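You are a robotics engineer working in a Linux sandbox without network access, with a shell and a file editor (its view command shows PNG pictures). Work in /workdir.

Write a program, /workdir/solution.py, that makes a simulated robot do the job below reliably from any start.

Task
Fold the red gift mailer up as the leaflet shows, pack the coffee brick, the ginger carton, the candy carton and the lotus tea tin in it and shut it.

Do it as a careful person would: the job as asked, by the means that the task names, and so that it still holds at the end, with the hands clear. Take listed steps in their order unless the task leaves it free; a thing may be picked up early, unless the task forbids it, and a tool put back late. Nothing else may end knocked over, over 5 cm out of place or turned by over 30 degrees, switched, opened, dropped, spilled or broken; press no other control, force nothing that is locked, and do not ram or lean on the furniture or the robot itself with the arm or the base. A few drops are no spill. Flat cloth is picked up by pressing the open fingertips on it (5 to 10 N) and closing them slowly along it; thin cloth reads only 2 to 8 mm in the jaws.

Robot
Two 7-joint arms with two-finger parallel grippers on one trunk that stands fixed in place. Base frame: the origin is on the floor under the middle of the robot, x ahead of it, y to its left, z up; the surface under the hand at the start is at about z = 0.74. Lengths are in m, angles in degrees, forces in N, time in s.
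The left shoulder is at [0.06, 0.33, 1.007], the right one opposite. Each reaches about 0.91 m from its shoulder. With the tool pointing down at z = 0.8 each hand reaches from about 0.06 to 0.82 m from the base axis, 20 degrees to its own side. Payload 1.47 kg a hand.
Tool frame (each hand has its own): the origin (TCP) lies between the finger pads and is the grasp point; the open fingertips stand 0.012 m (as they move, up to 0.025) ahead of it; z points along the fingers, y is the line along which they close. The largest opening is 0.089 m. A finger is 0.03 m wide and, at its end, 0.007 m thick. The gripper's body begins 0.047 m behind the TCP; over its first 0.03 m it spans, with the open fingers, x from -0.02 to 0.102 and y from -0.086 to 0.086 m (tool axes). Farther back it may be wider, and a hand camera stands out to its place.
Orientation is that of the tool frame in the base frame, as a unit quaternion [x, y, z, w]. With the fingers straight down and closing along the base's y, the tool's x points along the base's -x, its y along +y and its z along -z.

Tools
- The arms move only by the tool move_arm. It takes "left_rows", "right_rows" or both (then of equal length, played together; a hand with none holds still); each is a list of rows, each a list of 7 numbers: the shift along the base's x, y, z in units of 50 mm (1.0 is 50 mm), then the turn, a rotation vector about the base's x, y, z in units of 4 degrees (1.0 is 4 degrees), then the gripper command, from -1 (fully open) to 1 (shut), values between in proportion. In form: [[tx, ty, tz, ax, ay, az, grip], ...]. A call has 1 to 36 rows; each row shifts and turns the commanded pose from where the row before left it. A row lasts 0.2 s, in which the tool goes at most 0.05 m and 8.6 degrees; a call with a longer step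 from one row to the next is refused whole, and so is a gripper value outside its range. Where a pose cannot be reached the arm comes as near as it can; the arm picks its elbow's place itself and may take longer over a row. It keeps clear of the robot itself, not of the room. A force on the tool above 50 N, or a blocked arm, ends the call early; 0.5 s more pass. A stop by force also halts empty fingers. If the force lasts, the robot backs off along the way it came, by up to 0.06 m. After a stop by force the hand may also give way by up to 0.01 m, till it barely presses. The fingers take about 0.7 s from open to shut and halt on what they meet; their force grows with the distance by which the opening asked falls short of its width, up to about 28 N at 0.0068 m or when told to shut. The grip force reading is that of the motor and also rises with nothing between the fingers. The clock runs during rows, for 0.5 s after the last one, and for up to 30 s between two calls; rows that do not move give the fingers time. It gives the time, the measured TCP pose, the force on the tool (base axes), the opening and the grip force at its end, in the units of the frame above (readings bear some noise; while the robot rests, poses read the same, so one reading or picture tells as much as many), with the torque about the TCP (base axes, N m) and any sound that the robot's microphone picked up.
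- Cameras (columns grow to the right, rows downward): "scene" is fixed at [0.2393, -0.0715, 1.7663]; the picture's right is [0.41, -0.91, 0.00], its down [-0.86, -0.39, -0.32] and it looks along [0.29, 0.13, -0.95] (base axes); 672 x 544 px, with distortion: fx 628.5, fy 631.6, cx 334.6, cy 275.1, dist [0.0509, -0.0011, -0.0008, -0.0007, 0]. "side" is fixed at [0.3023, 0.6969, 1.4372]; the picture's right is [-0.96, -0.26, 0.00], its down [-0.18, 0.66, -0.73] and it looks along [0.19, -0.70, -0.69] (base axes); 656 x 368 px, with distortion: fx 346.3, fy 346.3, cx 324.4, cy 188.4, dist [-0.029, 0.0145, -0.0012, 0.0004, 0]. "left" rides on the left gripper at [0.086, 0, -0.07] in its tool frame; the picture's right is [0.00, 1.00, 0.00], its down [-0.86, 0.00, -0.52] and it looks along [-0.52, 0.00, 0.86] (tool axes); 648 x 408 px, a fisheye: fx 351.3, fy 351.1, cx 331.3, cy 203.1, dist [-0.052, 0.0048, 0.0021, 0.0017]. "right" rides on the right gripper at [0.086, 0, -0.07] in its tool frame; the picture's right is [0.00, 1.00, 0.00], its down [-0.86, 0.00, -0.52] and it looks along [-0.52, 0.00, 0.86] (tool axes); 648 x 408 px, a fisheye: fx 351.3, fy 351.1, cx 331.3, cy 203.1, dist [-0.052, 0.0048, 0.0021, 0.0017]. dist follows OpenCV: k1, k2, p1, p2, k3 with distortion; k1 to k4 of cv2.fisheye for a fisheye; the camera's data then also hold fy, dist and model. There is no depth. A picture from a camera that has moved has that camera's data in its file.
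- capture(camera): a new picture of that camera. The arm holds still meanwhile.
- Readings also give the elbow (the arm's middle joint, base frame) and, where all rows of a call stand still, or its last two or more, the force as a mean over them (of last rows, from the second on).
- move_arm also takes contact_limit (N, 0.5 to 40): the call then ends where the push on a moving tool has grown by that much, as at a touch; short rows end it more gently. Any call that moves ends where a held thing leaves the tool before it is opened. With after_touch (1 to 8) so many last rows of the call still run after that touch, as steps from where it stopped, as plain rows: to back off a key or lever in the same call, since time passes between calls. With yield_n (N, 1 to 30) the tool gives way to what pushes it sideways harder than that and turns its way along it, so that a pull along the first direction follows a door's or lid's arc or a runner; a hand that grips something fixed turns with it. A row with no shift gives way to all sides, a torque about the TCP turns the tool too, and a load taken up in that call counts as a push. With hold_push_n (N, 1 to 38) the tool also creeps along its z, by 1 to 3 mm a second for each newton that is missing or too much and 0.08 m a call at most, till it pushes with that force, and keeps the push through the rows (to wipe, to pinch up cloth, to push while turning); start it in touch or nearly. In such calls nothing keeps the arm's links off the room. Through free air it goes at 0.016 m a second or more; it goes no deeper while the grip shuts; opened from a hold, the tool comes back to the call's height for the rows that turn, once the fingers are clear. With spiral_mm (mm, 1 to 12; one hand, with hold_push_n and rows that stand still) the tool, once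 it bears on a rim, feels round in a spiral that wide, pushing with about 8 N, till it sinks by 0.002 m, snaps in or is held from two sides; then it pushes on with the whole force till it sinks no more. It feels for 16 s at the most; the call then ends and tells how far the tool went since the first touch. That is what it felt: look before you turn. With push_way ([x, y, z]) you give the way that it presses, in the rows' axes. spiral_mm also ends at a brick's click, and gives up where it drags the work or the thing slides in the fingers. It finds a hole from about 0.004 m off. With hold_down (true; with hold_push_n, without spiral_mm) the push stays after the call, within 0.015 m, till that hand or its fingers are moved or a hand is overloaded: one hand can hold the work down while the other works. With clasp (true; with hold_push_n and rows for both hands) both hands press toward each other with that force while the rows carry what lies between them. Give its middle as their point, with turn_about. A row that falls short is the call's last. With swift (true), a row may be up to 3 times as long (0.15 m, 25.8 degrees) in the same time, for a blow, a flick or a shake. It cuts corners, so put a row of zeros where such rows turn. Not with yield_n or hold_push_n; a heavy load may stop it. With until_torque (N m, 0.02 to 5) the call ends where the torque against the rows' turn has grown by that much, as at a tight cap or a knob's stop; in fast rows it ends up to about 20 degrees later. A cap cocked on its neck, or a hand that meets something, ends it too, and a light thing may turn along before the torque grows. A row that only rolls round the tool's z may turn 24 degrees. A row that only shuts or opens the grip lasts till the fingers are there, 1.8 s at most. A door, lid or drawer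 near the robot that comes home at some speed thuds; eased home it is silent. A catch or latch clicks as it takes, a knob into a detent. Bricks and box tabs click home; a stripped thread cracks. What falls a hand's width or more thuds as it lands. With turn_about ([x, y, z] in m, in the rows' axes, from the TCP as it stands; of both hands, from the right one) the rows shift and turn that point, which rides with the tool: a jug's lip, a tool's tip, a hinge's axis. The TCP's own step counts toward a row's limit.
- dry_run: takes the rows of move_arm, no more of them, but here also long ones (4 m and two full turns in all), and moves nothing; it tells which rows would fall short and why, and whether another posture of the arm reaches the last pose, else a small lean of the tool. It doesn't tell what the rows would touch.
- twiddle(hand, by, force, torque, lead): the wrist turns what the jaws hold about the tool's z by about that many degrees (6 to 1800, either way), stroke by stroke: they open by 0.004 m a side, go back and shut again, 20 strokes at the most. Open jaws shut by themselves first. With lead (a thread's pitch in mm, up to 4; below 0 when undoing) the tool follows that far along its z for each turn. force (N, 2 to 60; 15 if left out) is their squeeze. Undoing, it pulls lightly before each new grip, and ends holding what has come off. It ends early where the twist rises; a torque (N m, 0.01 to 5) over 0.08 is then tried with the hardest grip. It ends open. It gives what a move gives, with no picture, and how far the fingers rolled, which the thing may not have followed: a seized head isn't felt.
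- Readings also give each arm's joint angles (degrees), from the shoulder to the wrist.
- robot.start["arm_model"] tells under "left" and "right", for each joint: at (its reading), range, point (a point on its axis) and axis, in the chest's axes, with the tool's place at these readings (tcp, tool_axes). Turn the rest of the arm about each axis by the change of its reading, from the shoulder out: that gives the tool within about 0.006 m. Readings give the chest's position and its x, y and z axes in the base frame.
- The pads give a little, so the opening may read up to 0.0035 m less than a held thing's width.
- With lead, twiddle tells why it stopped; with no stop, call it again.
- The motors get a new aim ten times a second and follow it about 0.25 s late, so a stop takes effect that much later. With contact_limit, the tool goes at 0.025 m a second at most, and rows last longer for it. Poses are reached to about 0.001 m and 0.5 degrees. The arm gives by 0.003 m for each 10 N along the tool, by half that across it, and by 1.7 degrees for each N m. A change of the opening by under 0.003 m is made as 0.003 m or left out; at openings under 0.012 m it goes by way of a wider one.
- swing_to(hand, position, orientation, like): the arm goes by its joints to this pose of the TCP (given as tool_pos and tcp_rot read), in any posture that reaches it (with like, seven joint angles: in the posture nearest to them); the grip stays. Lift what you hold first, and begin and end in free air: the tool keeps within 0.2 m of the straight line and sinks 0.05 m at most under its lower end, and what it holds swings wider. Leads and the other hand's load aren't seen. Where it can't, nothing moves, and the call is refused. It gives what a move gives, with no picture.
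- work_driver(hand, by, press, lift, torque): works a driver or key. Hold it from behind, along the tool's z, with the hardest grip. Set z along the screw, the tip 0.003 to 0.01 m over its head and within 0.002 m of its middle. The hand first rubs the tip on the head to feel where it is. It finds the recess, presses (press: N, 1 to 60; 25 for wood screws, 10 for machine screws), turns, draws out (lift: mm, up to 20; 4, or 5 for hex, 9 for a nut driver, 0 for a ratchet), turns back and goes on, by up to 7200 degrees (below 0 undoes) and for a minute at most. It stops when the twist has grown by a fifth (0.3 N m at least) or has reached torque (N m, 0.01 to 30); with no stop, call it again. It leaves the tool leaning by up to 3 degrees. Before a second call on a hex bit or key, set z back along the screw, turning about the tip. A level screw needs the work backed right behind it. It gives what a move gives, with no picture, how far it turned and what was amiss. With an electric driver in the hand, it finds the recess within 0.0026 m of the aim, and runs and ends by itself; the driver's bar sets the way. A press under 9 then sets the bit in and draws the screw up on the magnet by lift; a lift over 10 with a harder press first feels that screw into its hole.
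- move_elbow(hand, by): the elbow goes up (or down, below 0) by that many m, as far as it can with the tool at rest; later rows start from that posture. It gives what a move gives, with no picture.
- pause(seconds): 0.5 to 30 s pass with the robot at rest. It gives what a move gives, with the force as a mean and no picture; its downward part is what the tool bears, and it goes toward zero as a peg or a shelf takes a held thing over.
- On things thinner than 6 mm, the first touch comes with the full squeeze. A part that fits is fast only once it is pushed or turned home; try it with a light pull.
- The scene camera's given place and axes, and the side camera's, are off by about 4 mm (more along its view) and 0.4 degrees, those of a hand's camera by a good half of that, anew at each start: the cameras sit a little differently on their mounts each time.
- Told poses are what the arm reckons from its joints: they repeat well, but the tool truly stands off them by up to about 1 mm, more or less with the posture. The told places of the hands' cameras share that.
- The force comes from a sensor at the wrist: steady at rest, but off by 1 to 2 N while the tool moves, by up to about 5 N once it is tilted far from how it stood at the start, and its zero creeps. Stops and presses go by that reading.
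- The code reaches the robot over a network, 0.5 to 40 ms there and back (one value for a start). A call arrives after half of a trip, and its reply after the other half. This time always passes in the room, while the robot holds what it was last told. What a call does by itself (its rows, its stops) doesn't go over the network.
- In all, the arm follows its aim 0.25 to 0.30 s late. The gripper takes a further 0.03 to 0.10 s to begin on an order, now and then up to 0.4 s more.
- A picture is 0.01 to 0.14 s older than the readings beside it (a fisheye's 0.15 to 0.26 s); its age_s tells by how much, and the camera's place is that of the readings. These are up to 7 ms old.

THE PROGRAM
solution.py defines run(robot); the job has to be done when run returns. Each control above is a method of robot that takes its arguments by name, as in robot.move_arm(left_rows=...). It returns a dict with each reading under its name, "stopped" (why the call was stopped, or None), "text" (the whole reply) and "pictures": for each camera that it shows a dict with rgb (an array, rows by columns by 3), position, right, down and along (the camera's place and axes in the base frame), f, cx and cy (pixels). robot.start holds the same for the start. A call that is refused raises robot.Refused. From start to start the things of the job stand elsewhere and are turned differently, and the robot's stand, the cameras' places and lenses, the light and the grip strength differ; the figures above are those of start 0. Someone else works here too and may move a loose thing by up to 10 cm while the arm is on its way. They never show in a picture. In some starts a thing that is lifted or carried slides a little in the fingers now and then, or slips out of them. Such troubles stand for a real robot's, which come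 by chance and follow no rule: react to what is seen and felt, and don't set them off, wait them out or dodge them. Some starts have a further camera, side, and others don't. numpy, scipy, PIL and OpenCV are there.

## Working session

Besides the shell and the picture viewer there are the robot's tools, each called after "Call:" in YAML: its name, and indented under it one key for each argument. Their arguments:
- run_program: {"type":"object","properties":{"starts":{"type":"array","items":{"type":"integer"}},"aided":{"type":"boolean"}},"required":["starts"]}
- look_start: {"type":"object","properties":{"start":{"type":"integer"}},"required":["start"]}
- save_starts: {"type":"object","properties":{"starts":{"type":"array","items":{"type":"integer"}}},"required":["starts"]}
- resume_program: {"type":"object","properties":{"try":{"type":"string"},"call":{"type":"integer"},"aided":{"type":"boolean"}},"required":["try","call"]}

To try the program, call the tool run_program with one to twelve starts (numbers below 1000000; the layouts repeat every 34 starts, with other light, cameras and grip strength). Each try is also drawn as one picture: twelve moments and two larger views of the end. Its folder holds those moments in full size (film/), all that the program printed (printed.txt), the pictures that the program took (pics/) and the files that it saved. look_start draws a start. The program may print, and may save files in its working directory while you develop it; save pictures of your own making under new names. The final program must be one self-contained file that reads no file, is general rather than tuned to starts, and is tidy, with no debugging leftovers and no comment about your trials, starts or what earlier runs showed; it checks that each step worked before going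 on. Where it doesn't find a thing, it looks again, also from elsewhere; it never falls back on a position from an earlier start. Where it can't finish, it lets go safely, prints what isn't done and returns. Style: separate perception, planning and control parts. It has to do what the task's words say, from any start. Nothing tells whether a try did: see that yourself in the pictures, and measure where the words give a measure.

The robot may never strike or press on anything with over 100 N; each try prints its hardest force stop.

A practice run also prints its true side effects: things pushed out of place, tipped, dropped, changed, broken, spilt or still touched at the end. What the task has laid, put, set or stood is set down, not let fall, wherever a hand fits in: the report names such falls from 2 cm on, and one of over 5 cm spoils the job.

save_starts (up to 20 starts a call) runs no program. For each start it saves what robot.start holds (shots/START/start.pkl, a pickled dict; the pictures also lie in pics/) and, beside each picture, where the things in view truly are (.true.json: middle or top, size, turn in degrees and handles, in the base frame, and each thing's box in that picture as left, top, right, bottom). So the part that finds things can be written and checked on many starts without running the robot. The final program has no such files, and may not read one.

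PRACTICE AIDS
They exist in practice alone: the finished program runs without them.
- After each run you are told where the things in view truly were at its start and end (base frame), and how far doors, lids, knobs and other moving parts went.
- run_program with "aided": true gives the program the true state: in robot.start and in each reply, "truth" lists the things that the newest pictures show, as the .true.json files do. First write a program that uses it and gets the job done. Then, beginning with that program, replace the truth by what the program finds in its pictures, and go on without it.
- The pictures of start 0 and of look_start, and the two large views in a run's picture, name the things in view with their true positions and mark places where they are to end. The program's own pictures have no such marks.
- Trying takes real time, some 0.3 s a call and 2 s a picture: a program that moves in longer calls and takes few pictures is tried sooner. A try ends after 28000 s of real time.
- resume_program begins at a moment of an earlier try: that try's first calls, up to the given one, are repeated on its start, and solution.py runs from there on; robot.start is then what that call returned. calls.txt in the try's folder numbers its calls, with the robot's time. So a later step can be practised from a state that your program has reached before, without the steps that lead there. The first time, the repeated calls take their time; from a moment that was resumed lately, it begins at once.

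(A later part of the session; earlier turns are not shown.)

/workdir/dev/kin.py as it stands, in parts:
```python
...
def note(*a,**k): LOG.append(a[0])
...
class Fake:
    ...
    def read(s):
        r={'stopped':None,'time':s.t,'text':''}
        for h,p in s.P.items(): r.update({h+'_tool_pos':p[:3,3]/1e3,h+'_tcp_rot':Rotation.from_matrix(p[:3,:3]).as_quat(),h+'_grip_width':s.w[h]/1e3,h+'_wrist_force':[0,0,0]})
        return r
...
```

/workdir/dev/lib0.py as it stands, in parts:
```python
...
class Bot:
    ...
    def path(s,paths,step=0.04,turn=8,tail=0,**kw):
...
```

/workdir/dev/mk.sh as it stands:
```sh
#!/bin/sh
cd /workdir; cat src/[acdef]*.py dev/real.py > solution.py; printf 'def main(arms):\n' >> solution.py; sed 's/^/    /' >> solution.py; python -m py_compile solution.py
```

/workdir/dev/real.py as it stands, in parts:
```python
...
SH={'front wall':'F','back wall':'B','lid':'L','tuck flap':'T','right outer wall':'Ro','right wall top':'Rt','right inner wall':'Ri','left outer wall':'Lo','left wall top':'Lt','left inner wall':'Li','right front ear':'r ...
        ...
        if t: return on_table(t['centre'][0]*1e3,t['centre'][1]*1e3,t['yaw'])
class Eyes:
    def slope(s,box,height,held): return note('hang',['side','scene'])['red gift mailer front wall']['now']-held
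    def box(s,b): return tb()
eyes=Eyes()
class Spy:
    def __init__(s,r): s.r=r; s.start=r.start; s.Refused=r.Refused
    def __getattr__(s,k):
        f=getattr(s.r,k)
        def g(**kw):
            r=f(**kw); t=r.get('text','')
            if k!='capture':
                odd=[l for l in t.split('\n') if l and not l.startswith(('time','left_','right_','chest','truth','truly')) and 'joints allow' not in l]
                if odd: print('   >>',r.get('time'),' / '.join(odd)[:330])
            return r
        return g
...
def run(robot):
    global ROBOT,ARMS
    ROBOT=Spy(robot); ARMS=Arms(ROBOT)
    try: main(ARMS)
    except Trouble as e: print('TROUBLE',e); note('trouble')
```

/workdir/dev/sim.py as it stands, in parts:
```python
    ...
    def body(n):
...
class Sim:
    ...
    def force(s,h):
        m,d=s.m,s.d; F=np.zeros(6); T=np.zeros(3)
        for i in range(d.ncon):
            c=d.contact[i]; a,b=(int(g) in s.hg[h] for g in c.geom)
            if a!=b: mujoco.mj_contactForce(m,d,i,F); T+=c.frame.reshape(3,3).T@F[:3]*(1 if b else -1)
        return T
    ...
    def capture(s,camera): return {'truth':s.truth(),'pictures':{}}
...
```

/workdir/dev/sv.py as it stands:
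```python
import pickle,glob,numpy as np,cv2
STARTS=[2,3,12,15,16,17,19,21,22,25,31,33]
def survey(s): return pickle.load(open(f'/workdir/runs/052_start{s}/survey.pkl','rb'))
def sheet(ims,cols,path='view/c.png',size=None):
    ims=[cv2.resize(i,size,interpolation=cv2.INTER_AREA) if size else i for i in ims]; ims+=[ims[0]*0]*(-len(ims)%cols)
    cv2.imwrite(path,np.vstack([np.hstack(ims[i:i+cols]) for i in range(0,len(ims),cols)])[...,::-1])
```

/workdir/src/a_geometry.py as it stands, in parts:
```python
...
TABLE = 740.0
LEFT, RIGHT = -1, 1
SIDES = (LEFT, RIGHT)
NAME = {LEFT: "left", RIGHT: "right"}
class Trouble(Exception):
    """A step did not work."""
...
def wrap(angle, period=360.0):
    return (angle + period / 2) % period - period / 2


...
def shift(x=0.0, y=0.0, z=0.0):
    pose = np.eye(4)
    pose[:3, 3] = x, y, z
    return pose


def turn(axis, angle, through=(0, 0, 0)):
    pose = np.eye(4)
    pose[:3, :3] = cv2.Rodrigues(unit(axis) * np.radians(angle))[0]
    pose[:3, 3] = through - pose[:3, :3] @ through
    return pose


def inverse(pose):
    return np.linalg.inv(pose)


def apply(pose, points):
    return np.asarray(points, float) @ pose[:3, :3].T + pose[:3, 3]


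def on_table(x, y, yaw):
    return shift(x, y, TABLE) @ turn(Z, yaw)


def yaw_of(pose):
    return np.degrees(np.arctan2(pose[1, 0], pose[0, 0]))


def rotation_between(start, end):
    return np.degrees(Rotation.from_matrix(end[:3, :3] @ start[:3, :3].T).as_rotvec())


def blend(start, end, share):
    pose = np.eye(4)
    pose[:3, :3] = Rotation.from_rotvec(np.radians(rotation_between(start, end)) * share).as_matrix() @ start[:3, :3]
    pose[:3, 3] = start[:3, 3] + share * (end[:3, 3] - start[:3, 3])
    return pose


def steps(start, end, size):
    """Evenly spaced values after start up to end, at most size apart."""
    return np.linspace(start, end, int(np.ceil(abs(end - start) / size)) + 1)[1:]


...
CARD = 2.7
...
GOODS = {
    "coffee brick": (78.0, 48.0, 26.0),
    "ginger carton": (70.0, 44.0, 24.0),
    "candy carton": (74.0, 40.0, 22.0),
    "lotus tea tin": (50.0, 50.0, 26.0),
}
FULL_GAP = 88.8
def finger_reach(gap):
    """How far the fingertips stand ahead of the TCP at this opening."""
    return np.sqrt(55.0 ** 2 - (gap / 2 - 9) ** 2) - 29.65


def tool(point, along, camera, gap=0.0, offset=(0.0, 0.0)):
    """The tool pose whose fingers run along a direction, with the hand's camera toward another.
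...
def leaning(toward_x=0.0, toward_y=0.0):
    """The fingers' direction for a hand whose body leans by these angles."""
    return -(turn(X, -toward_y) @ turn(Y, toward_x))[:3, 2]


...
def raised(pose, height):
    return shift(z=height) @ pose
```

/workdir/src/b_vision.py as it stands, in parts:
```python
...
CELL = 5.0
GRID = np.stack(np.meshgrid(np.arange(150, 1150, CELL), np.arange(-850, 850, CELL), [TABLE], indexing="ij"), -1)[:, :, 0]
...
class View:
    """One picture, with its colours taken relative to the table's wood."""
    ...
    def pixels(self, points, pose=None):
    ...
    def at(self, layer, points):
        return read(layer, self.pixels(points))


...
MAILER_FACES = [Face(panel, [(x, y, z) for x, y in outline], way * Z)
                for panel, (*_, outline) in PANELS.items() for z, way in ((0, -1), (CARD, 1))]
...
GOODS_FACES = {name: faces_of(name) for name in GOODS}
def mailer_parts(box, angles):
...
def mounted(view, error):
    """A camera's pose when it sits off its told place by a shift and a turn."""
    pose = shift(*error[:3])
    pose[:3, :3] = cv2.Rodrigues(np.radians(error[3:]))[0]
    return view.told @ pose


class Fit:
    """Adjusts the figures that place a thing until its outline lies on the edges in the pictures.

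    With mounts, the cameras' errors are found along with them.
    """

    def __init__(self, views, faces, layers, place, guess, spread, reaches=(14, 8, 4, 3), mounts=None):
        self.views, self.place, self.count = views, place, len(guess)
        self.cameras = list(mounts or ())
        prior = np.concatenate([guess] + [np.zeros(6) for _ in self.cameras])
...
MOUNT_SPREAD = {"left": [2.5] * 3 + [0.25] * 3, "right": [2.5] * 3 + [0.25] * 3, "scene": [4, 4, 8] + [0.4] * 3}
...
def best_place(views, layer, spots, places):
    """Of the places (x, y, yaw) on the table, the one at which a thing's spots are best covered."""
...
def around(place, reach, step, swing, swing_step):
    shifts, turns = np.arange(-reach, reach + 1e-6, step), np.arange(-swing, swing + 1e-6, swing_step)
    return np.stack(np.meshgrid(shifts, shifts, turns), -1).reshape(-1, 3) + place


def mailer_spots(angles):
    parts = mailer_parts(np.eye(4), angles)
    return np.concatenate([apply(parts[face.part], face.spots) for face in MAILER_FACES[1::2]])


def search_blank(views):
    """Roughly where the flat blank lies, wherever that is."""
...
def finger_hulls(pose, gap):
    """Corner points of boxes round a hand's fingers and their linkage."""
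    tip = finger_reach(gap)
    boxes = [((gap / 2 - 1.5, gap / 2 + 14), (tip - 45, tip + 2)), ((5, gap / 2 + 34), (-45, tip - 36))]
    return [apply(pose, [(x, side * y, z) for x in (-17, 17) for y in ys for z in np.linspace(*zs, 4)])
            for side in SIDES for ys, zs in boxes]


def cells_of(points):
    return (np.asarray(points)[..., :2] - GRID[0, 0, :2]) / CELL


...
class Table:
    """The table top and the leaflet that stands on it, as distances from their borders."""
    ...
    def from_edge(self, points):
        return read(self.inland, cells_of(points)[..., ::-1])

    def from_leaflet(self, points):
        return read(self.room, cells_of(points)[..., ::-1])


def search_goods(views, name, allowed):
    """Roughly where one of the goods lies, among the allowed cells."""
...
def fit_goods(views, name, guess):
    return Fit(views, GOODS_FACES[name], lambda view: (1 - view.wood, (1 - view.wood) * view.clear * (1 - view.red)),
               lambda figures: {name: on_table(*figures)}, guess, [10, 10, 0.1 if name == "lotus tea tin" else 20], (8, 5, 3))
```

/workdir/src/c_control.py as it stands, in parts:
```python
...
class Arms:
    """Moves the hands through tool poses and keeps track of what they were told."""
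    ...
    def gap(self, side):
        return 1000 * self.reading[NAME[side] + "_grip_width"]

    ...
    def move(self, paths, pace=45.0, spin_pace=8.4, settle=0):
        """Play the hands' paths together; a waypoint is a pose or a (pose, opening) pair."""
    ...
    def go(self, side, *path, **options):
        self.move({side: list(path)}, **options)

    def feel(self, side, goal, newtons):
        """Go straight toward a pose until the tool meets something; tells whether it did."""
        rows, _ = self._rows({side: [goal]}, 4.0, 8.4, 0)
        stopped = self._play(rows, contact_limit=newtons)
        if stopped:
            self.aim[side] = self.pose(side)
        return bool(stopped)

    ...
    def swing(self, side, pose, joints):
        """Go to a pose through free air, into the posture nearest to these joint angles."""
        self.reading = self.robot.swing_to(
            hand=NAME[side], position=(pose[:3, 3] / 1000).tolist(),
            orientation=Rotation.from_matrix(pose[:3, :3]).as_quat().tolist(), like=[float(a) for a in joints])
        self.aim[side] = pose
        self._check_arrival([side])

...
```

View /workdir/start0/pics/000_side.png

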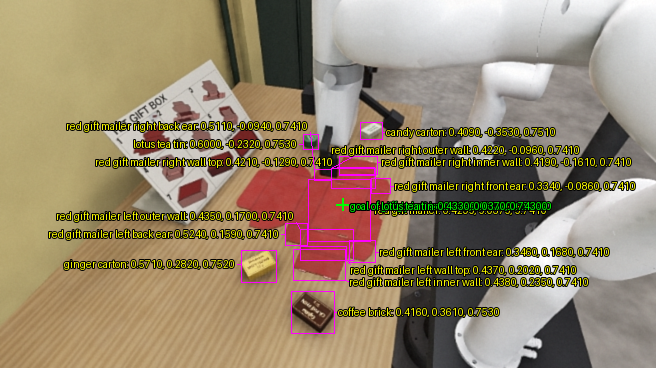

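```bash
cd /workdir; mkdir -p old; cp -r src old/src1; git mv 2>/dev/null; mv src/d_fold.py src/f_fold.py; mv src/f_lid.py src/g_lid.py; rm src/e_pack.py
cat >> src/b_vision.py <<'EOF'


def silhouette_match(views, faces, parts):
    """How much red, less bare table, the faces cover in the pictures."""
    points = np.concatenate([apply(parts[face.part], face.border) for face in faces])
    cuts = np.cumsum([len(face.border) for face in faces])[:-1]
    total = 0.0
    for view in views:
        evidence = (view.red - view.wood)[::3, ::3]
        covered = np.zeros(evidence.shape, np.uint8)
        for polygon in np.split(np.round(view.pixels(points) * 8 / 3).astype(np.int32), cuts):
            cv2.fillPoly(covered, [polygon], 1, shift=3)
        total += np.sum(evidence * covered)
    return total


def climb(views, place, guess, spread):
    """The figures, sought one at a time around a guess, with which the mailer's silhouette fits best."""
    def merit(figures):
        return silhouette_match(views, MAILER_FACES[1::2], place(figures)) - 3 * np.sum(((figures - guess) / spread) ** 2)

    figures = np.array(guess, float)
    for size in (0.7, 0.35, 0.2):
        for step in np.diag(spread) * size:
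            figures = max((figures + count * step for count in range(-3, 4)), key=merit)
    return figures


class Mailer:
    """Where the mailer stands and how its creases are bent."""

    def __init__(self, box, angles=()):
        self.box, self.angles = box, dict(angles)

    def figures(self):
        return np.array([*self.box[:2, 3], yaw_of(self.box)])

    def parts(self):
        return mailer_parts(self.box, self.angles)


def fit_mailer(views, mailer, loose, mounts=None):
    """The mailer as the pictures show it; loose tells by how much which creases may be off."""
    def state(figures):
        return Mailer(on_table(*figures[:3]), {**mailer.angles, **dict(zip(loose, figures[3:]))})

    def place(figures):
        return state(figures).parts()

    guess = np.array([*mailer.figures(), *(mailer.angles.get(panel, 0.0) for panel in loose)])
    spread = np.array([12.0, 12.0, 4.0, *loose.values()])
    fit = Fit(views, MAILER_FACES, red_layers, place, climb(views, place, guess, spread), spread, mounts=mounts)
    return state(fit.values), fit


class Eyes:
    """Takes pictures, and keeps what is known of the cameras, the table and the things on it."""

    def __init__(self, robot, arms):
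        self.robot, self.arms = robot, arms
        self.mounts = {camera: np.zeros(6) for camera in MOUNT_SPREAD}
        self.mailer, self.table, self.goods = None, None, {}

    def look(self, *sides, scene=False):
        views = [View(NAME[side], self._picture(NAME[side]), finger_hulls(self.arms.pose(side), self.arms.gap(side)))
                 for side in sides] + ([View("scene", self._picture("scene"))] if scene else [])
        for view in views:
            view.pose = mounted(view, self.mounts[view.camera])
        return views

    def _picture(self, camera):
        return self.robot.capture(camera=camera)["pictures"][camera]

    def read_table(self, views):
        """Find the flat blank, the table, the leaflet and the goods; the blank also tells the cameras' errors."""
        mailer, fit = fit_mailer(views, Mailer(on_table(*search_blank(views))), {}, self.mounts)
        report("blank", mailer, fit)
        if fit.support < 400:
            raise Trouble("the blank was not found")
        self.mailer, self.mounts = mailer, fit.mounts
        close = [view for view in views if view.camera != "scene"]
        self.table = self.table or Table(close, mailer.box)
        for name in GOODS:
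            self.find_goods(name, close)

    def find_mailer(self, views, loose=(), expected=None):
        """Bring the mailer's state up to date, looking farther around if it isn't where it was."""
        mailer = Mailer(self.mailer.box, {**self.mailer.angles, **(expected or {})})
        spots = mailer_spots(mailer.angles)[::2]
        for reach in (0, 120):
            place = best_place(views, lambda view: view.red, spots, around(mailer.figures(), reach, 15, reach / 3, 8))
            found, fit = fit_mailer(views, Mailer(on_table(*place), mailer.angles), dict(loose))
            report("mailer", found, fit, loose)
            if fit.support > 60 and fit.share > 0.6:
                self.mailer = found
                return found
        raise Trouble("the mailer was not found")

    def find_goods(self, name, views, near=None):
        """Bring the place of one of the goods up to date; tells whether it was seen."""
        allowed = (self.table.inland > 10) & (self.table.room > 10)
        if near is not None:
            allowed &= np.linalg.norm(GRID - near[:3, 3], axis=2) < 150
        fit = fit_goods(views, name, search_goods(views, name, allowed))
        place = on_table(*fit.values)
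        likeness = max(view.at(view.like[name], apply(place, GOODS_FACES[name][-1].spots)).mean() for view in views)
        report(name, place, fit, likeness)
        if fit.support < 12 or fit.share < 0.55 or likeness < 0.3:
            return False
        self.goods[name] = place
        return True
EOF
cat > src/d_goods.py <<'EOF'


# ======================================================================================
# Planning: moving the goods
# ======================================================================================

SHOULDER = {side: np.array([60.0, -side * 330.0, 1007.0]) for side in SIDES}
GRIP_HEIGHT = 12.0
HOVER = 75.0
LEAFLET_LEAN = 0.35


def side_of(place):
    return LEFT if place[1, 3] > 0 else RIGHT


def bearing(pose, side):
    """Where a hand's camera points: 0 toward the robot, 90 toward the other hand, 180 ahead."""
    return wrap(np.degrees(np.arctan2(side * pose[1, 0], -pose[0, 0])) - 135) + 135


def stretch(pose, side):
    """The distance from the shoulder to the wrist."""
    return np.linalg.norm(apply(pose, (0, 0, -247)) - SHOULDER[side])


def hand_points(pose, gap):
    """Points on the outside of a hand: fingers, linkage, camera and body."""
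    tip = finger_reach(gap)
    blocks = ((-15, 15, gap / 2, gap / 2 + 13, tip - 38, tip), (-14, 14, 0, gap / 2 + 45, -72, tip - 50),
              (70, 103, 0, 16, -97, -63), (-55, 45, 0, 45, -220, -80))
    return apply(pose, [(x, side * y, z) for x0, x1, y0, y1, z0, z1 in blocks
                        for x in np.linspace(x0, x1, 3) for y in (y0, y1) for z in (z0, z1) for side in SIDES])


def distance_to(points, place, size):
    """How far the nearest of the points is from a block that stands at a place."""
    local = np.abs(apply(inverse(place), points) - (0, 0, size[2] / 2)) - np.divide(size, 2)
    return np.linalg.norm(np.maximum(local, 0), axis=-1).min()


def leaflet_clearance(table, points):
    return np.min(table.from_leaflet(points) + LEAFLET_LEAN * (points[:, 2] - TABLE))


class Grip:
    """A way to hold one of the goods: the closing direction and the hand's lean in the thing's own frame."""

    def __init__(self, name, direction, lean):
        self.name, self.direction, self.lean = name, direction, lean
        self.width = GOODS[name][1 if direction % 180 else 0]
        self.opening = min(FULL_GAP, self.width + 24)
        self.pose = turn(Z, direction) @ tool((0, 0, GRIP_HEIGHT), leaning(0, lean), -Y, self.width)

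    def margin(self, eyes, place, side):
        """The room that the hand has to spare at a place, below 0 if it can't go there."""
        pose = place @ self.pose
        if not -10 <= bearing(pose, side) < 170:
            return -np.inf
        points = hand_points(pose, self.opening)
        rooms = [distance_to(points, eyes.goods[name], GOODS[name]) - 4 for name in eyes.goods if name != self.name]
        return min(*rooms, leaflet_clearance(eyes.table, points) - 15, 700 - stretch(pose, side), 15)


def any_grips(name):
    directions = range(0, 360, 30 if name == "lotus tea tin" else 90)
    return [Grip(name, direction, lean) for direction in directions for lean in (0, -12, 12, -25, 25)]


def best_grip(eyes, grips, side):
    """The grip with most room, narrow and upright if possible; None if none fits."""
    place = eyes.goods[grips[0].name]
    margins = {grip: grip.margin(eyes, place, side) for grip in grips}
    return max((grip for grip in grips if margins[grip] >= 0), default=None,
               key=lambda grip: margins[grip] - 0.2 * (grip.width + abs(grip.lean))
               - 0.02 * abs(bearing(place @ grip.pose, side) - 60))


def take(arms, eyes, grips, side):
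    """Look at one of the goods from above and grip it; None if none of these grips fits."""
    name = grips[0].name
    for _ in range(6):
        grip = best_grip(eyes, grips, side)
        if grip is None:
            return None
        hover = raised(eyes.goods[name] @ grip.pose, HOVER)
        arms.go(side, (hover, grip.opening), settle=1)
        if not eyes.find_goods(name, eyes.look(side), eyes.goods[name]):
            seek_goods(arms, eyes, name, side)
            continue
        grip = best_grip(eyes, grips, side)
        if grip is None or apart(raised(eyes.goods[name] @ grip.pose, HOVER), hover) > 15:
            continue
        pose = eyes.goods[name] @ grip.pose
        arms.go(side, (raised(pose, 24), grip.opening), pace=25, settle=1)
        if not arms.feel(side, pose, 4):
            arms.grip({side: grip.width - 6})
            note("gripped " + name, [NAME[side]])
            if abs(arms.gap(side) - grip.width + 1) < 3:
                return grip
            arms.grip({side: grip.opening})
        arms.go(side, raised(pose, HOVER))
    raise Trouble(f"the {name} could not be gripped")


def seek_goods(arms, eyes, name, side):
    """Look for one of the goods from several places above where it was."""
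    last = eyes.goods[name]
    x, y = min(last[0, 3], 620), last[1, 3]
    views = []
    for ahead, direction in ((-40, -X), (0, side * Y - X), (0, side * Y)):
        arms.go(side, (tool((x + ahead, y, TABLE + 260), -Z, direction, FULL_GAP), FULL_GAP), settle=1)
        views += eyes.look(side)
        if eyes.find_goods(name, views, last) or eyes.find_goods(name, views):
            return
    raise Trouble(f"the {name} was not found")


def set_down(arms, side, pose, opening):
    """Lower what a hand holds until it stands, and let go of it."""
    arms.feel(side, raised(pose, -6), 3)
    print("set down at", apply(inverse(pose), arms.pose(side)[:3, 3]), arms.force(side))
    arms.grip({side: opening})
    arms.go(side, raised(pose, 28), pace=15)
    arms.go(side, raised(pose, HOVER + 15))


def free_spots(eyes, name, side, taken):
    """Places for one of the goods that are clear of the taken ground and the other things, the handiest first."""
    good = (ndimage.distance_transform_edt(~taken) * CELL > 50) & (eyes.table.inland > 50) & (eyes.table.room > 80)
    good &= (np.linalg.norm((GRID - SHOULDER[side])[..., :2], axis=2) < 660) & (GRID[..., 0] > 300) & (side * GRID[..., 1] < 0)
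    for other, place in eyes.goods.items():
        good &= (np.linalg.norm(GRID - place[:3, 3], axis=2) > 115) | (other == name)
    spots = GRID[good]
    effort = np.linalg.norm(spots - eyes.goods[name][:3, 3], axis=1) + 0.5 * np.linalg.norm(spots - (480, -side * 300, TABLE), axis=1)
    return spots[np.argsort(effort)]


def park(arms, eyes, name, taken):
    """Move one of the goods to free ground, lying as it will in the mailer; tells whether a grip fitted."""
    side = side_of(eyes.goods[name])
    grip = take(arms, eyes, any_grips(name), side)
    if grip is None:
        return False
    start = eyes.goods[name]
    yaws = [90 - grip.direction] if name == "lotus tea tin" else [-90, 90]
    places = (on_table(*spot[:2], yaw) for spot in free_spots(eyes, name, side, taken) for yaw in yaws + [yaws[0] + 180])
    goal = next((place for place in places if grip.margin(eyes, place, side) > 8), start)
    way = np.linspace(start[:3, 3], goal[:3, 3], 30)
    crosses = any(distance_to(way, eyes.goods[other], GOODS[other]) < 75 for other in eyes.goods if other != name)
    height = 42 if crosses else 12
    arms.go(side, raised(start @ grip.pose, height), raised(goal @ grip.pose, height), raised(goal @ grip.pose, 8), pace=30)
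    set_down(arms, side, goal @ grip.pose, grip.opening)
    eyes.goods[name] = goal
    return True
EOF
cat > src/e_blank.py <<'EOF'


# ======================================================================================
# Planning: making room and laying the blank straight
# ======================================================================================

FACING = on_table(0, 0, -90)
PIVOT = np.array([0.0, 45.0, 0.0])
TURNING_RADIUS = 253.0
TRAY = on_table(500, 0, -90)


def overview(side):
    return FACING @ tool((side * 260, 420, 370), leaning(0, 10), -Y, FULL_GAP)


def survey(arms, eyes):
    """Look over the whole table with both hands from three heights."""
    arms.move({side: [(overview(side), FULL_GAP)] for side in SIDES}, settle=1)
    views = eyes.look(*SIDES, scene=True)
    for stand in (lambda side: tool((side * 240, 520, 300), leaning(side * 28), -side * X, FULL_GAP),
                  lambda side: tool((side * 170, 480, 240), -Z, (side * 0.35, -0.94, 0), FULL_GAP)):
        arms.move({side: [FACING @ stand(side)] for side in SIDES}, settle=1)
        views += eyes.look(*SIDES)
    eyes.read_table(views)


def working_place(table):
    """Where the blank lies straight before the robot, on the table and free to turn past the leaflet."""
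    edge = GRID[np.argmax(table.from_edge(GRID[:, 0] * (1, 0, 1)) > 0), 0, 0]
    x = max(edge + 135, 420)
    while table.from_leaflet(apply(on_table(x, 0, -90), PIVOT[None]))[0] < TURNING_RADIUS + 15:
        x -= CELL
    return on_table(x, 0, -90)


def next_stroke(box, goal):
    """Where one stroke takes the blank: first to the goal's turning point, then round it."""
    pivot = apply(goal, PIVOT)
    angle = wrap(yaw_of(goal) - yaw_of(box))
    angle *= 1 / np.ceil(abs(angle) / 62 + 1e-9) if np.linalg.norm(apply(box, PIVOT) - pivot) < 25 else 0
    return on_table(*pivot[:2], yaw_of(box) + angle) @ shift(*-PIVOT)


def between(box, goal, share):
    return blend(box @ shift(*PIVOT), goal @ shift(*PIVOT), share) @ shift(*-PIVOT)


def ground_needed(box, goal):
    """The cells that the blank sweeps on its way to the goal, and those where the hands work low."""
    ground = np.zeros(GRID.shape[:2], np.uint8)

    def cover_with(corners):
        cv2.fillPoly(ground, [np.round(cells_of(corners)[:, ::-1]).astype(np.int32)], 1)

    while apart(box, goal) > 1:
        stroke = next_stroke(box, goal)
        for share in np.linspace(0, 1, 12):
            for face in MAILER_FACES[::2]:
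                cover_with(apply(between(box, stroke, share), face.border))
        box = stroke
    for frame, half, near, far in ((goal, 245, -120, 200), (TRAY, 245, -120, 125), (TRAY, 360, -50, 15)):
        cover_with(apply(frame, [(-half, near, 0), (half, near, 0), (half, far, 0), (-half, far, 0)]))
    return ground > 0


def in_the_way(eyes, name, ground):
    cells = GRID[ground]
    return distance_to(cells, eyes.goods[name], GOODS[name]) < 12


def clear_ground(arms, eyes, ground):
    """Park the goods that lie on ground which is needed."""
    for _ in range(3):
        for name in GOODS:
            if name in eyes.goods and in_the_way(eyes, name, ground):
                side = side_of(eyes.goods[name])
                park(arms, eyes, name, ground)
                arms.go(side, raised(arms.aim[side], 60))
    if any(in_the_way(eyes, name, ground) for name in eyes.goods):
        raise Trouble("the goods could not be moved out of the way")


def slide_blank(arms, eyes, goal):
    """Press two fingertips on the blank and draw it one stroke toward the goal."""
    def fingers(places, z):
        middle = yaw_of(between(box, stroke, 0.5))
        return {side: [(on_table(*apply(place, PIVOT)[:2], yaw_of(place) - middle - 90)
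                        @ tool((side * 125, 0, z), leaning(side * 8), (-side * 0.5, -0.87, 0)), 0) for place in places]
                for side in SIDES}

    box = eyes.mailer.box
    stroke = next_stroke(box, goal)
    arms.move(fingers([box], 170), settle=1)
    box = eyes.find_mailer(eyes.look(*SIDES, scene=True)).box
    if apart(box, goal) < 14:
        return True
    stroke = next_stroke(box, goal)
    arms.move(fingers([box], 12))
    arms.move(fingers([box], CARD - 1.5), pace=6, settle=1)
    note("pressing", ["scene"])
    arms.move(fingers([between(box, stroke, share) for share in steps(0, 1, 0.1)], CARD - 1.5), pace=14, spin_pace=5, settle=1)
    note("drawn", ["scene"])
    arms.move(fingers([stroke], 40))
    eyes.mailer = Mailer(stroke)
    return False


def lay_blank(arms, eyes):
    for side in sorted(SIDES, key=lambda side: side * arms.pose(side)[1, 3], reverse=True):
        arms.swing(side, overview(side), (110, -55, -85, 125, -45, 65, -130))
    survey(arms, eyes)
    goal = working_place(eyes.table)
    print("goal", goal[:2, 3])
    clear_ground(arms, eyes, ground_needed(eyes.mailer.box, goal))
    if not any(slide_blank(arms, eyes, goal) for _ in range(10)):
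        raise Trouble("the blank could not be laid straight")
    survey(arms, eyes)
EOF
python - <<'EOF'
import re
p='/workdir/src/a_geometry.py'; s=open(p).read()
s=s.replace('''def steps(start, end, size):''','''def apart(first, second):
    """How far two poses are apart, a degree counting as 3 mm."""
    return np.linalg.norm(first[:3, 3] - second[:3, 3]) + 3 * np.linalg.norm(rotation_between(first, second))


def steps(start, end, size):''')
open(p,'w').write(s)
p='/workdir/dev/real.py'; s=open(p).read()
s=s[:s.index('class Eyes:')]+'''LAST={}
KEY={'front':'front wall','back':'back wall','lid':'lid','tuck':'tuck flap'}
def tname(p): return 'red gift mailer '+(KEY[p] if p in KEY else NAME[p[1]]+' '+{'outer':'outer wall','inner':'inner wall','strip':'wall top','wing':'lid wing'}.get(p[0],p[0]))
def report(tag,what,fit,extra=()):
    if isinstance(what,Mailer):
        t=LAST.get('red gift mailer'); f=what.figures()
        e=np.array([f[0]-t['centre'][0]*1e3,f[1]-t['centre'][1]*1e3,wrap(f[2]-t['yaw'])]) if t else None
        ang=' '.join('%s=%.0f(%s)'%(SH[tname(p)[16:]],what.angles[p],'%.0f'%LAST[tname(p)]['now'] if tname(p) in LAST else '?') for p in dict(extra))
        print('   see',tag,f,'err',e,ang,'n',fit.support,'%.2f'%fit.share)
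    else:
        t=LAST.get(tag); f=np.array([*what[:2,3],yaw_of(what)])
        e=np.array([f[0]-t['centre'][0]*1e3,f[1]-t['centre'][1]*1e3,0 if 'tin' in tag else wrap(f[2]-t['yaw'],180)]) if t else None
        print('   see',tag,f,'err',e,'n',fit.support,'%.2f'%fit.share,'like %.2f'%extra)
'''+s[s.index('class Spy:'):]
s=s.replace("            if k!='capture':\n","            LAST.update({t['name']:t for t in r.get('truth') or []} if k=='capture' else {})\n            if k!='capture':\n")
s=s.replace("global ROBOT,ARMS","global ROBOT,ARMS,eyes").replace("ARMS=Arms(ROBOT)","ARMS=Arms(ROBOT); eyes=Eyes(ROBOT,ARMS)")
open(p,'w').write(s)
EOF
sed -i 's/\[acdef\]/[a-z]/' dev/mk.sh; sed -i 's/\[a-f\]/[a-z]/' dev/kin.py
cat > /tmp/t.py <<'EOF'
import sys; sys.path.insert(0,'dev')
from sv import *; import geo,glob,time
exec(''.join(open(f).read() for f in sorted(glob.glob('src/[a-z]*.py')))+open('dev/real.py').read())
ims=[]
for s in STARTS:
    S=survey(s); LAST.clear()
    for o in S: LAST.update({t['name']:t for t in o['truth']})
    views=[View(o['cam'],o['pic'],finger_hulls(o['hands'][LEFT if o['cam']=='left' else RIGHT],88.8) if o['cam']!='scene' else ()) for o in S]
    eyes=Eyes(None,None); t=time.time(); print(s); eyes.read_table(views); goal=working_place(eyes.table); g=ground_needed(eyes.mailer.box,goal)
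    print(goal[:2,3],time.time()-t)
    im=np.zeros(g.shape+(3,),np.uint8); im[eyes.table.inland>0]=(150,120,80); im[eyes.table.leaflet]=(0,0,255); im[g]//=2
    def poly(p,c,f=False): q=[np.round(cells_of(p)[:,::-1]).astype(np.int32)]; cv2.fillPoly(im,q,c) if f else cv2.polylines(im,q,True,c)
    for f in MAILER_FACES[::2]: poly(apply(eyes.mailer.box,f.border),(255,0,0))
    for n,c in zip(GOODS,[(255,120,0),(255,255,0),(255,255,255),(0,255,0)]):
        poly(apply(eyes.goods[n],GOODS_FACES[n][-1].border),c)
    for n,c in zip(GOODS,[(255,120,0),(255,255,0),(255,255,255),(0,255,0)]):
        side=side_of(eyes.goods[n]); gr=best_grip(eyes,any_grips(n),side)
        if in_the_way(eyes,n,g):
            sp=free_spots(eyes,n,side,g); print('  park',n,gr and (gr.direction,gr.lean),len(sp),sp[:1])
            eyes.goods[n]=on_table(*sp[0][:2],-90)
        poly(apply(eyes.goods[n],GOODS_FACES[n][-1].border),c,True)
    im=np.ascontiguousarray(im[::-1,::-1]); cv2.putText(im,str(s),(4,16),0,.6,(0,255,255),2); ims.append(im)
sheet(ims,4)
EOF
python /tmp/t.py
```

```text
Traceback (most recent call last):
  File "/tmp/t.py", line 6, in <module>
    S=survey(s); LAST.clear()
TypeError: survey() missing 1 required positional argument: 'eyes'
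```

View /workdir/view/c.png

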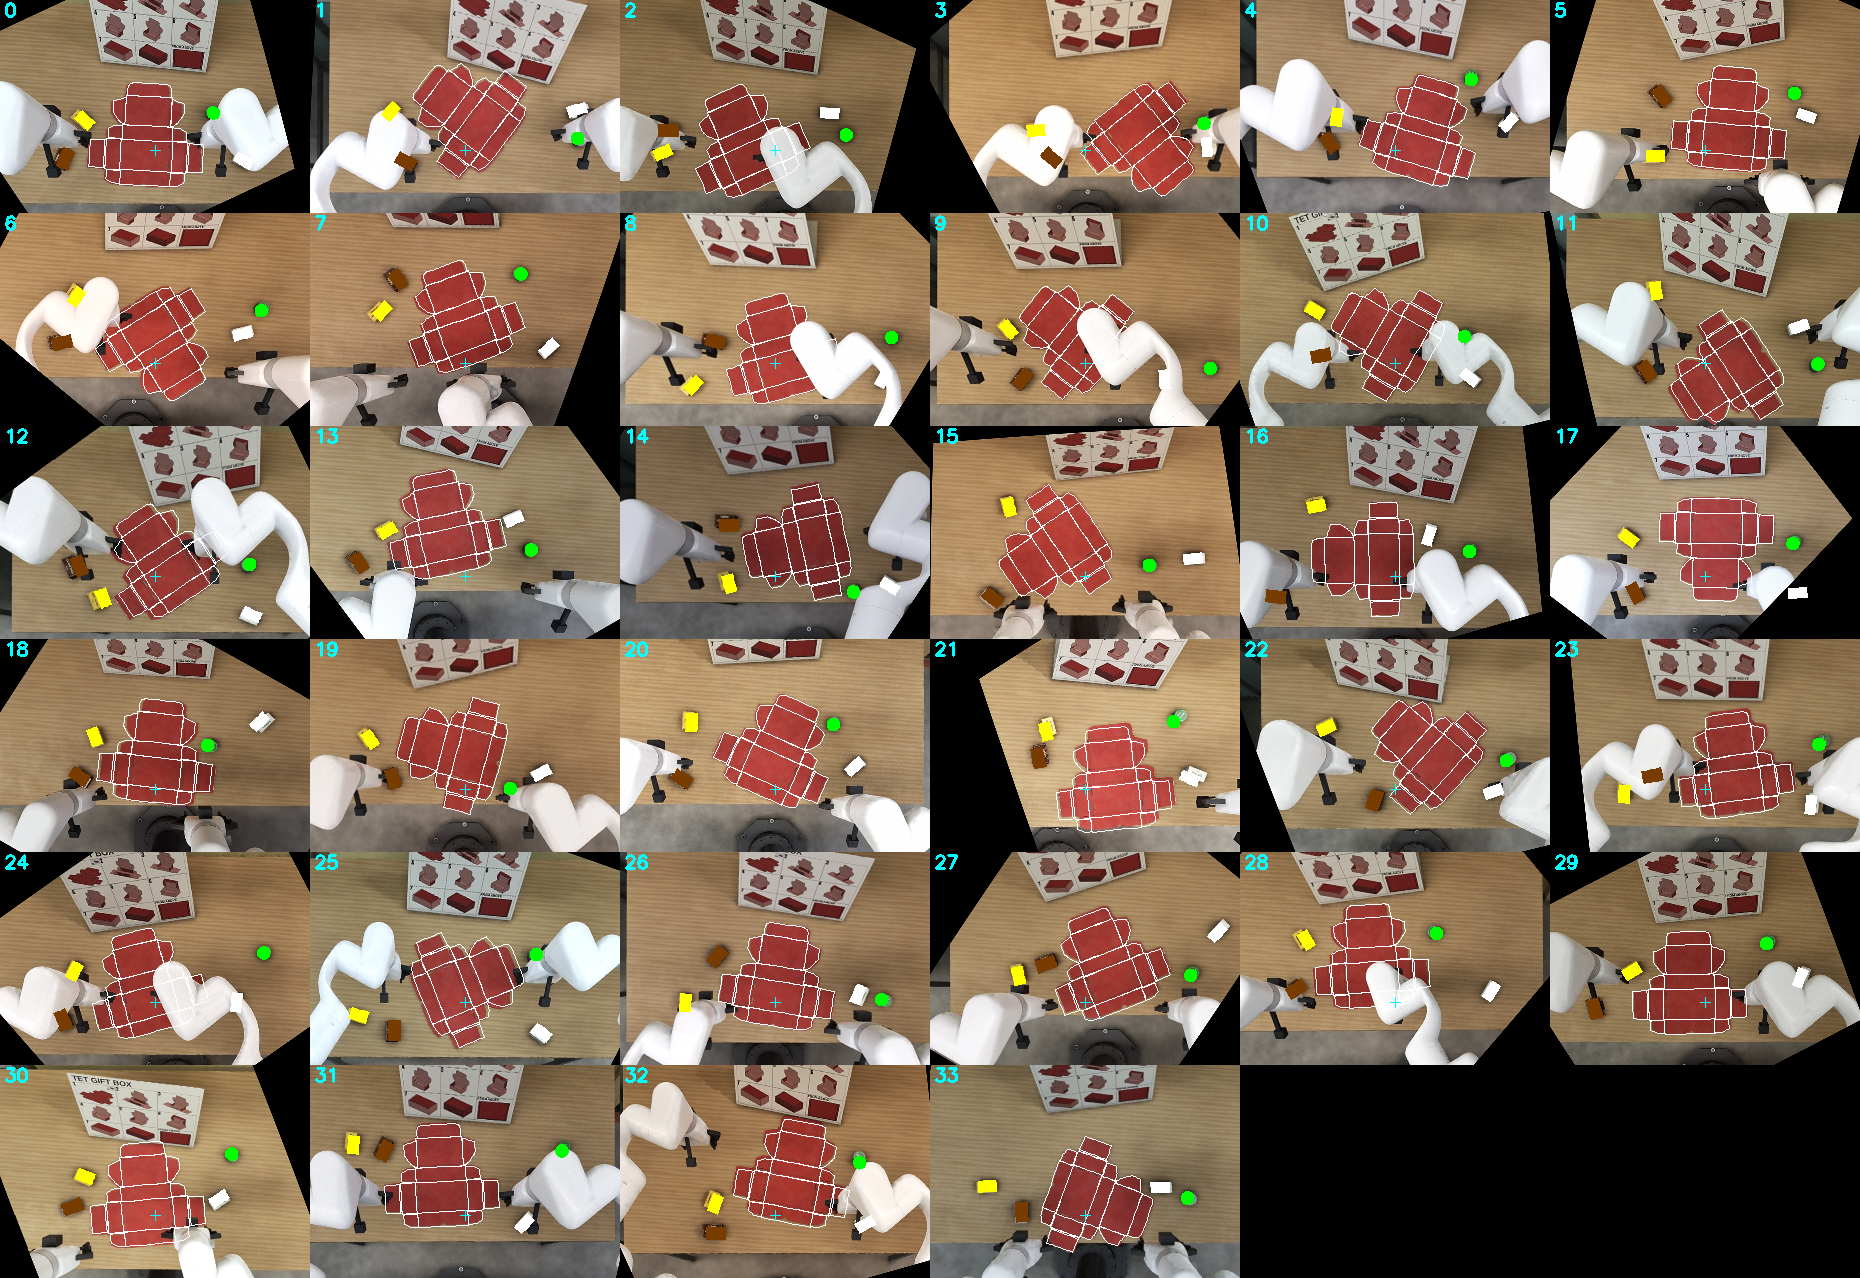

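```bash
cd /workdir; sed -i 's/S=survey(s)/S=sv.survey(s)/; s/^from sv import \*;/from sv import *; import sv;/' /tmp/t.py; python /tmp/t.py
```

```text
2
   see blank [421.2  91.4 -66.1] err [ 0.2  1.4 -0.1]  n 1228 0.98
   see coffee brick [528.9 427.4  91.3] err [-3.1 -0.6  1.3] n 121 0.84 like 0.84
   see ginger carton [440.1 451.  -64.5] err [-1.9 -0.   0.5] n 81 0.87 like 1.00
   see candy carton [ 599.7 -216.5   86.3] err [ 0.7  0.5 -0.7] n 141 0.77 like 0.99
   see lotus tea tin [ 513.5 -284.4  -72. ] err [ 1.5 -1.4  0. ] n 143 0.76 like 0.97
[425.   0.] 1.421638011932373
  park candy carton (90, 0) 3047 [[ 630. -295.  740.]]
  park lotus tea tin (270, 0) 2402 [[ 395. -300.  740.]]
3
   see blank [ 538.3 -191.5  128.6] err [-0.7 -1.5 -0.4]  n 1136 0.97
   see coffee brick [419.4 134.7  49.5] err [-1.6 -1.3  0.5] n 212 0.77 like 0.96
   see ginger carton [529.5 196.9 -84.1] err [-0.5 -1.1 -0.1] n 162 0.84 like 1.00
   see candy carton [ 461.4 -488.7    2.4] err [-2.6 -2.7 -0.6] n 71 0.87 like 1.00
   see lotus tea tin [ 556.6 -473.6   48. ] err [-1.4  0.4  0. ] n 99 0.83 like 0.98
[475.   0.] 1.2835617065429688
  park coffee brick (270, 0) 1950 [[395. 300. 740.]]
  park ginger carton (90, 0) 1879 [[570. 300. 740.]]
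12
   see blank [459.4 -71.  -56.8] err [-0.6  0.  -0.8]  n 1414 0.96
   see coffee brick [492.9 304.4  22.1] err [ 0.9 -0.6 -0.9] n 204 0.86 like 0.96
   see ginger carton [365.4 209.8  21.1] err [ 1.4  0.8 -0.9] n 170 0.81 like 0.92
   see candy carton [ 295.4 -383.4   68.1] err [-1.6  1.6  1.1] n 77 0.67 like 1.00
   see lotus tea tin [ 497.4 -375.7  -24. ] err [-1.6  1.3  0. ] n 155 0.82 like 0.90
[420.   0.] 1.3466145992279053
  park coffee brick (270, 0) 2727 [[570. 305. 740.]]
  park ginger carton (270, 0) 2282 [[395. 300. 740.]]
  park lotus tea tin (240, 0) 4884 [[ 495. -415.  740.]]
15
   see blank [598.1  68.1  34.4] err [0.1 2.1 0.4]  n 1431 0.97
   see coffee brick [364.9 370.4  51.3] err [ 0.9 -0.6  0.3] n 93 0.68 like 0.99
   see ginger carton [727.4 304.7  12.9] err [ 0.4 -0.3 -1.1] n 96 0.59 like 1.00
   see candy carton [ 522.6 -429.4  -85.8] err [ 1.6  0.6 -0.8] n 142 0.86 like 1.00
   see lotus tea tin [ 496.1 -252.4  -84. ] err [1.1 2.6 0. ] n 187 0.79 like 0.94
[425.   0.] 1.3900995254516602
  park lotus tea tin (300, 0) 2598 [[ 570. -300.  740.]]
16
   see blank [517.5  45.1   1.2] err [-0.5  0.1  0.2]  n 1465 0.98
   see coffee brick [371.7 475.6  87.4] err [ 2.7 -2.4  2.4] n 33 0.66 like 0.86
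   see ginger carton [731.  313.3 -77.6] err [-0.  -2.7  0.4] n 113 0.72 like 1.00
   see candy carton [ 611.8 -133.5  -17. ] err [-0.2  0.5  0. ] n 192 0.89 like 0.99
   see lotus tea tin [ 551.1 -295.2  -36. ] err [1.1 0.8 0. ] n 120 0.63 like 1.00
[420.   0.] 1.3803043365478516
  park candy carton (270, 0) 3073 [[ 675. -260.  740.]]
  park lotus tea tin (240, 0) 3023 [[ 570. -310.  740.]]
17
   see blank [642.  -44.7  88.5] err [ 0.  -0.7 -0.5]  n 1505 0.99
   see coffee brick [384.5 280.8  26.9] err [-0.5 -1.2 -1.1] n 184 0.92 like 0.96
   see ginger carton [600.8 305.4  53.8] err [-0.2 -1.6  0.8] n 147 0.78 like 1.00
   see candy carton [ 384.6 -370.6  -85.1] err [ 0.6 -1.6 -0.1] n 161 0.88 like 0.99
   see lotus tea tin [ 583.1 -350.5  -48. ] err [ 1.1 -0.5  0. ] n 124 0.68 like 0.95
[425.   0.] 1.481231689453125
  park coffee brick (270, 0) 3618 [[395. 300. 740.]]
19
   see blank [582.6 -23.8 -15. ] err [-1.4  0.2  0. ]  n 1214 0.93
   see coffee brick [491.2 290.7  18.8] err [-1.8  0.7 -1.2] n 175 0.80 like 0.93
   see ginger carton [648.4 382.6  37.2] err [-1.6  1.6  2.2] n 123 0.76 like 1.00
   see candy carton [ 517.3 -303.   -62.4] err [0.3 1.  0.6] n 129 0.57 like 1.00
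   see lotus tea tin [ 451.7 -179.5  -60. ] err [-1.3 -0.5  0. ] n 143 0.63 like 0.99
[520.   0.] 1.3361139297485352
  park coffee brick (270, 0) 1502 [[520. 410. 740.]]
  park candy carton (270, 0) 2643 [[ 570. -300.  740.]]
  park lotus tea tin (270, 0) 2179 [[ 445. -410.  740.]]
21
   see blank [ 406.4 -114.1  -84.1] err [-0.6 -0.1 -0.1]  n 1267 1.00
   see coffee brick [574.5 189.1  11.4] err [-1.5  0.1  0.4] n 182 0.85 like 0.96
   see ginger carton [681.5 158.1  15.6] err [-0.5  0.1  0.6] n 156 0.76 like 1.00
   see candy carton [ 494.3 -416.5   69.5] err [0.3 0.5 1.5] n 155 0.92 like 1.00
   see lotus tea tin [ 720.5 -351.6  -60. ] err [-0.5  1.4  0. ] n 125 0.85 like 0.97
[425.   0.] 1.4229590892791748
  park coffee brick (270, 0) 2395 [[570. 300. 740.]]
  park ginger carton (270, 0) 2039 [[685. 165. 740.]]
22
   see blank [ 555.1 -170.1  -42.1] err [ 0.1 -0.1 -0.1]  n 1416 0.98
   see coffee brick [407.2  84.5 -19.1] err [ 1.2  0.5 -0.1] n 237 0.87 like 0.86
   see ginger carton [696.8 275.8 -63.8] err [ 0.8 -1.2  2.2] n 114 0.66 like 1.00
   see candy carton [ 440.2 -392.7  -70.6] err [-1.8 -0.7 -0.6] n 159 0.90 like 1.00
   see lotus tea tin [ 562.9 -441.1  -60. ] err [-2.1  1.9  0. ] n 121 0.80 like 1.00
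[425.   0.] 1.4744799137115479
  park coffee brick (90, 0) 1921 [[395. 300. 740.]]
  park candy carton (270, 0) 3045 [[ 445. -410.  740.]]
25
   see blank [ 500.    58.9 -157.9] err [-1.  -1.1  0.1]  n 1417 0.93
   see coffee brick [336.1 280.6   3.5] err [-2.9 -3.4  3.5] n 87 0.55 like 0.85
   see ginger carton [397.2 424.3  72.9] err [-1.8 -1.7  0.9] n 69 0.71 like 1.00
   see candy carton [ 329.7 -307.6   54.1] err [ 0.7 -1.6  1.1] n 128 0.83 like 0.99
   see lotus tea tin [ 642.  -282.9  -60. ] err [-0.   1.1  0. ] n 137 0.71 like 0.97
[420.   0.] 1.50836181640625
  park coffee brick (270, 0) 2960 [[345. 300. 740.]]
31
   see blank [525.5  92.7 -87.3] err [ 0.5 -1.3 -0.3]  n 1386 1.00
   see coffee brick [710.1 321.1 -27.1] err [ 2.1 -1.9 -0.1] n 98 0.73 like 0.62
   see ginger carton [732.7 444.5  -6.2] err [ 0.7 -3.5 -0.2] n 84 0.70 like 1.00
   see candy carton [ 417.1 -238.6  -42.6] err [ 0.1 -2.6  0.4] n 171 0.77 like 0.98
   see lotus tea tin [ 706.3 -387.9  -72. ] err [-1.7 -1.9  0. ] n 98 0.70 like 1.00
[475.   0.] 1.4584071636199951
  park candy carton (270, 0) 1708 [[ 395. -300.  740.]]
33
   see blank [533.8  24.7 159.9] err [-0.2 -1.3 -0.1]  n 1288 1.00
   see coffee brick [463.9 253.6   2.2] err [-0.1 -1.4 -0.8] n 218 0.84 like 0.94
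   see ginger carton [567.8 389.2 -86.1] err [ 0.8 -2.8  0.9] n 133 0.83 like 1.00
   see candy carton [ 561.7 -299.2  -88.7] err [-1.3 -0.2  0.3] n 163 0.81 like 1.00
   see lotus tea tin [ 520.  -407.6  -72. ] err [0.  0.4 0. ] n 117 0.73 like 0.85
[475.   0.] 1.461458444595337
  park coffee brick (270, 0) 1991 [[395. 300. 740.]]
  park candy carton (270, 0) 2068 [[ 585. -310.  740.]]
```

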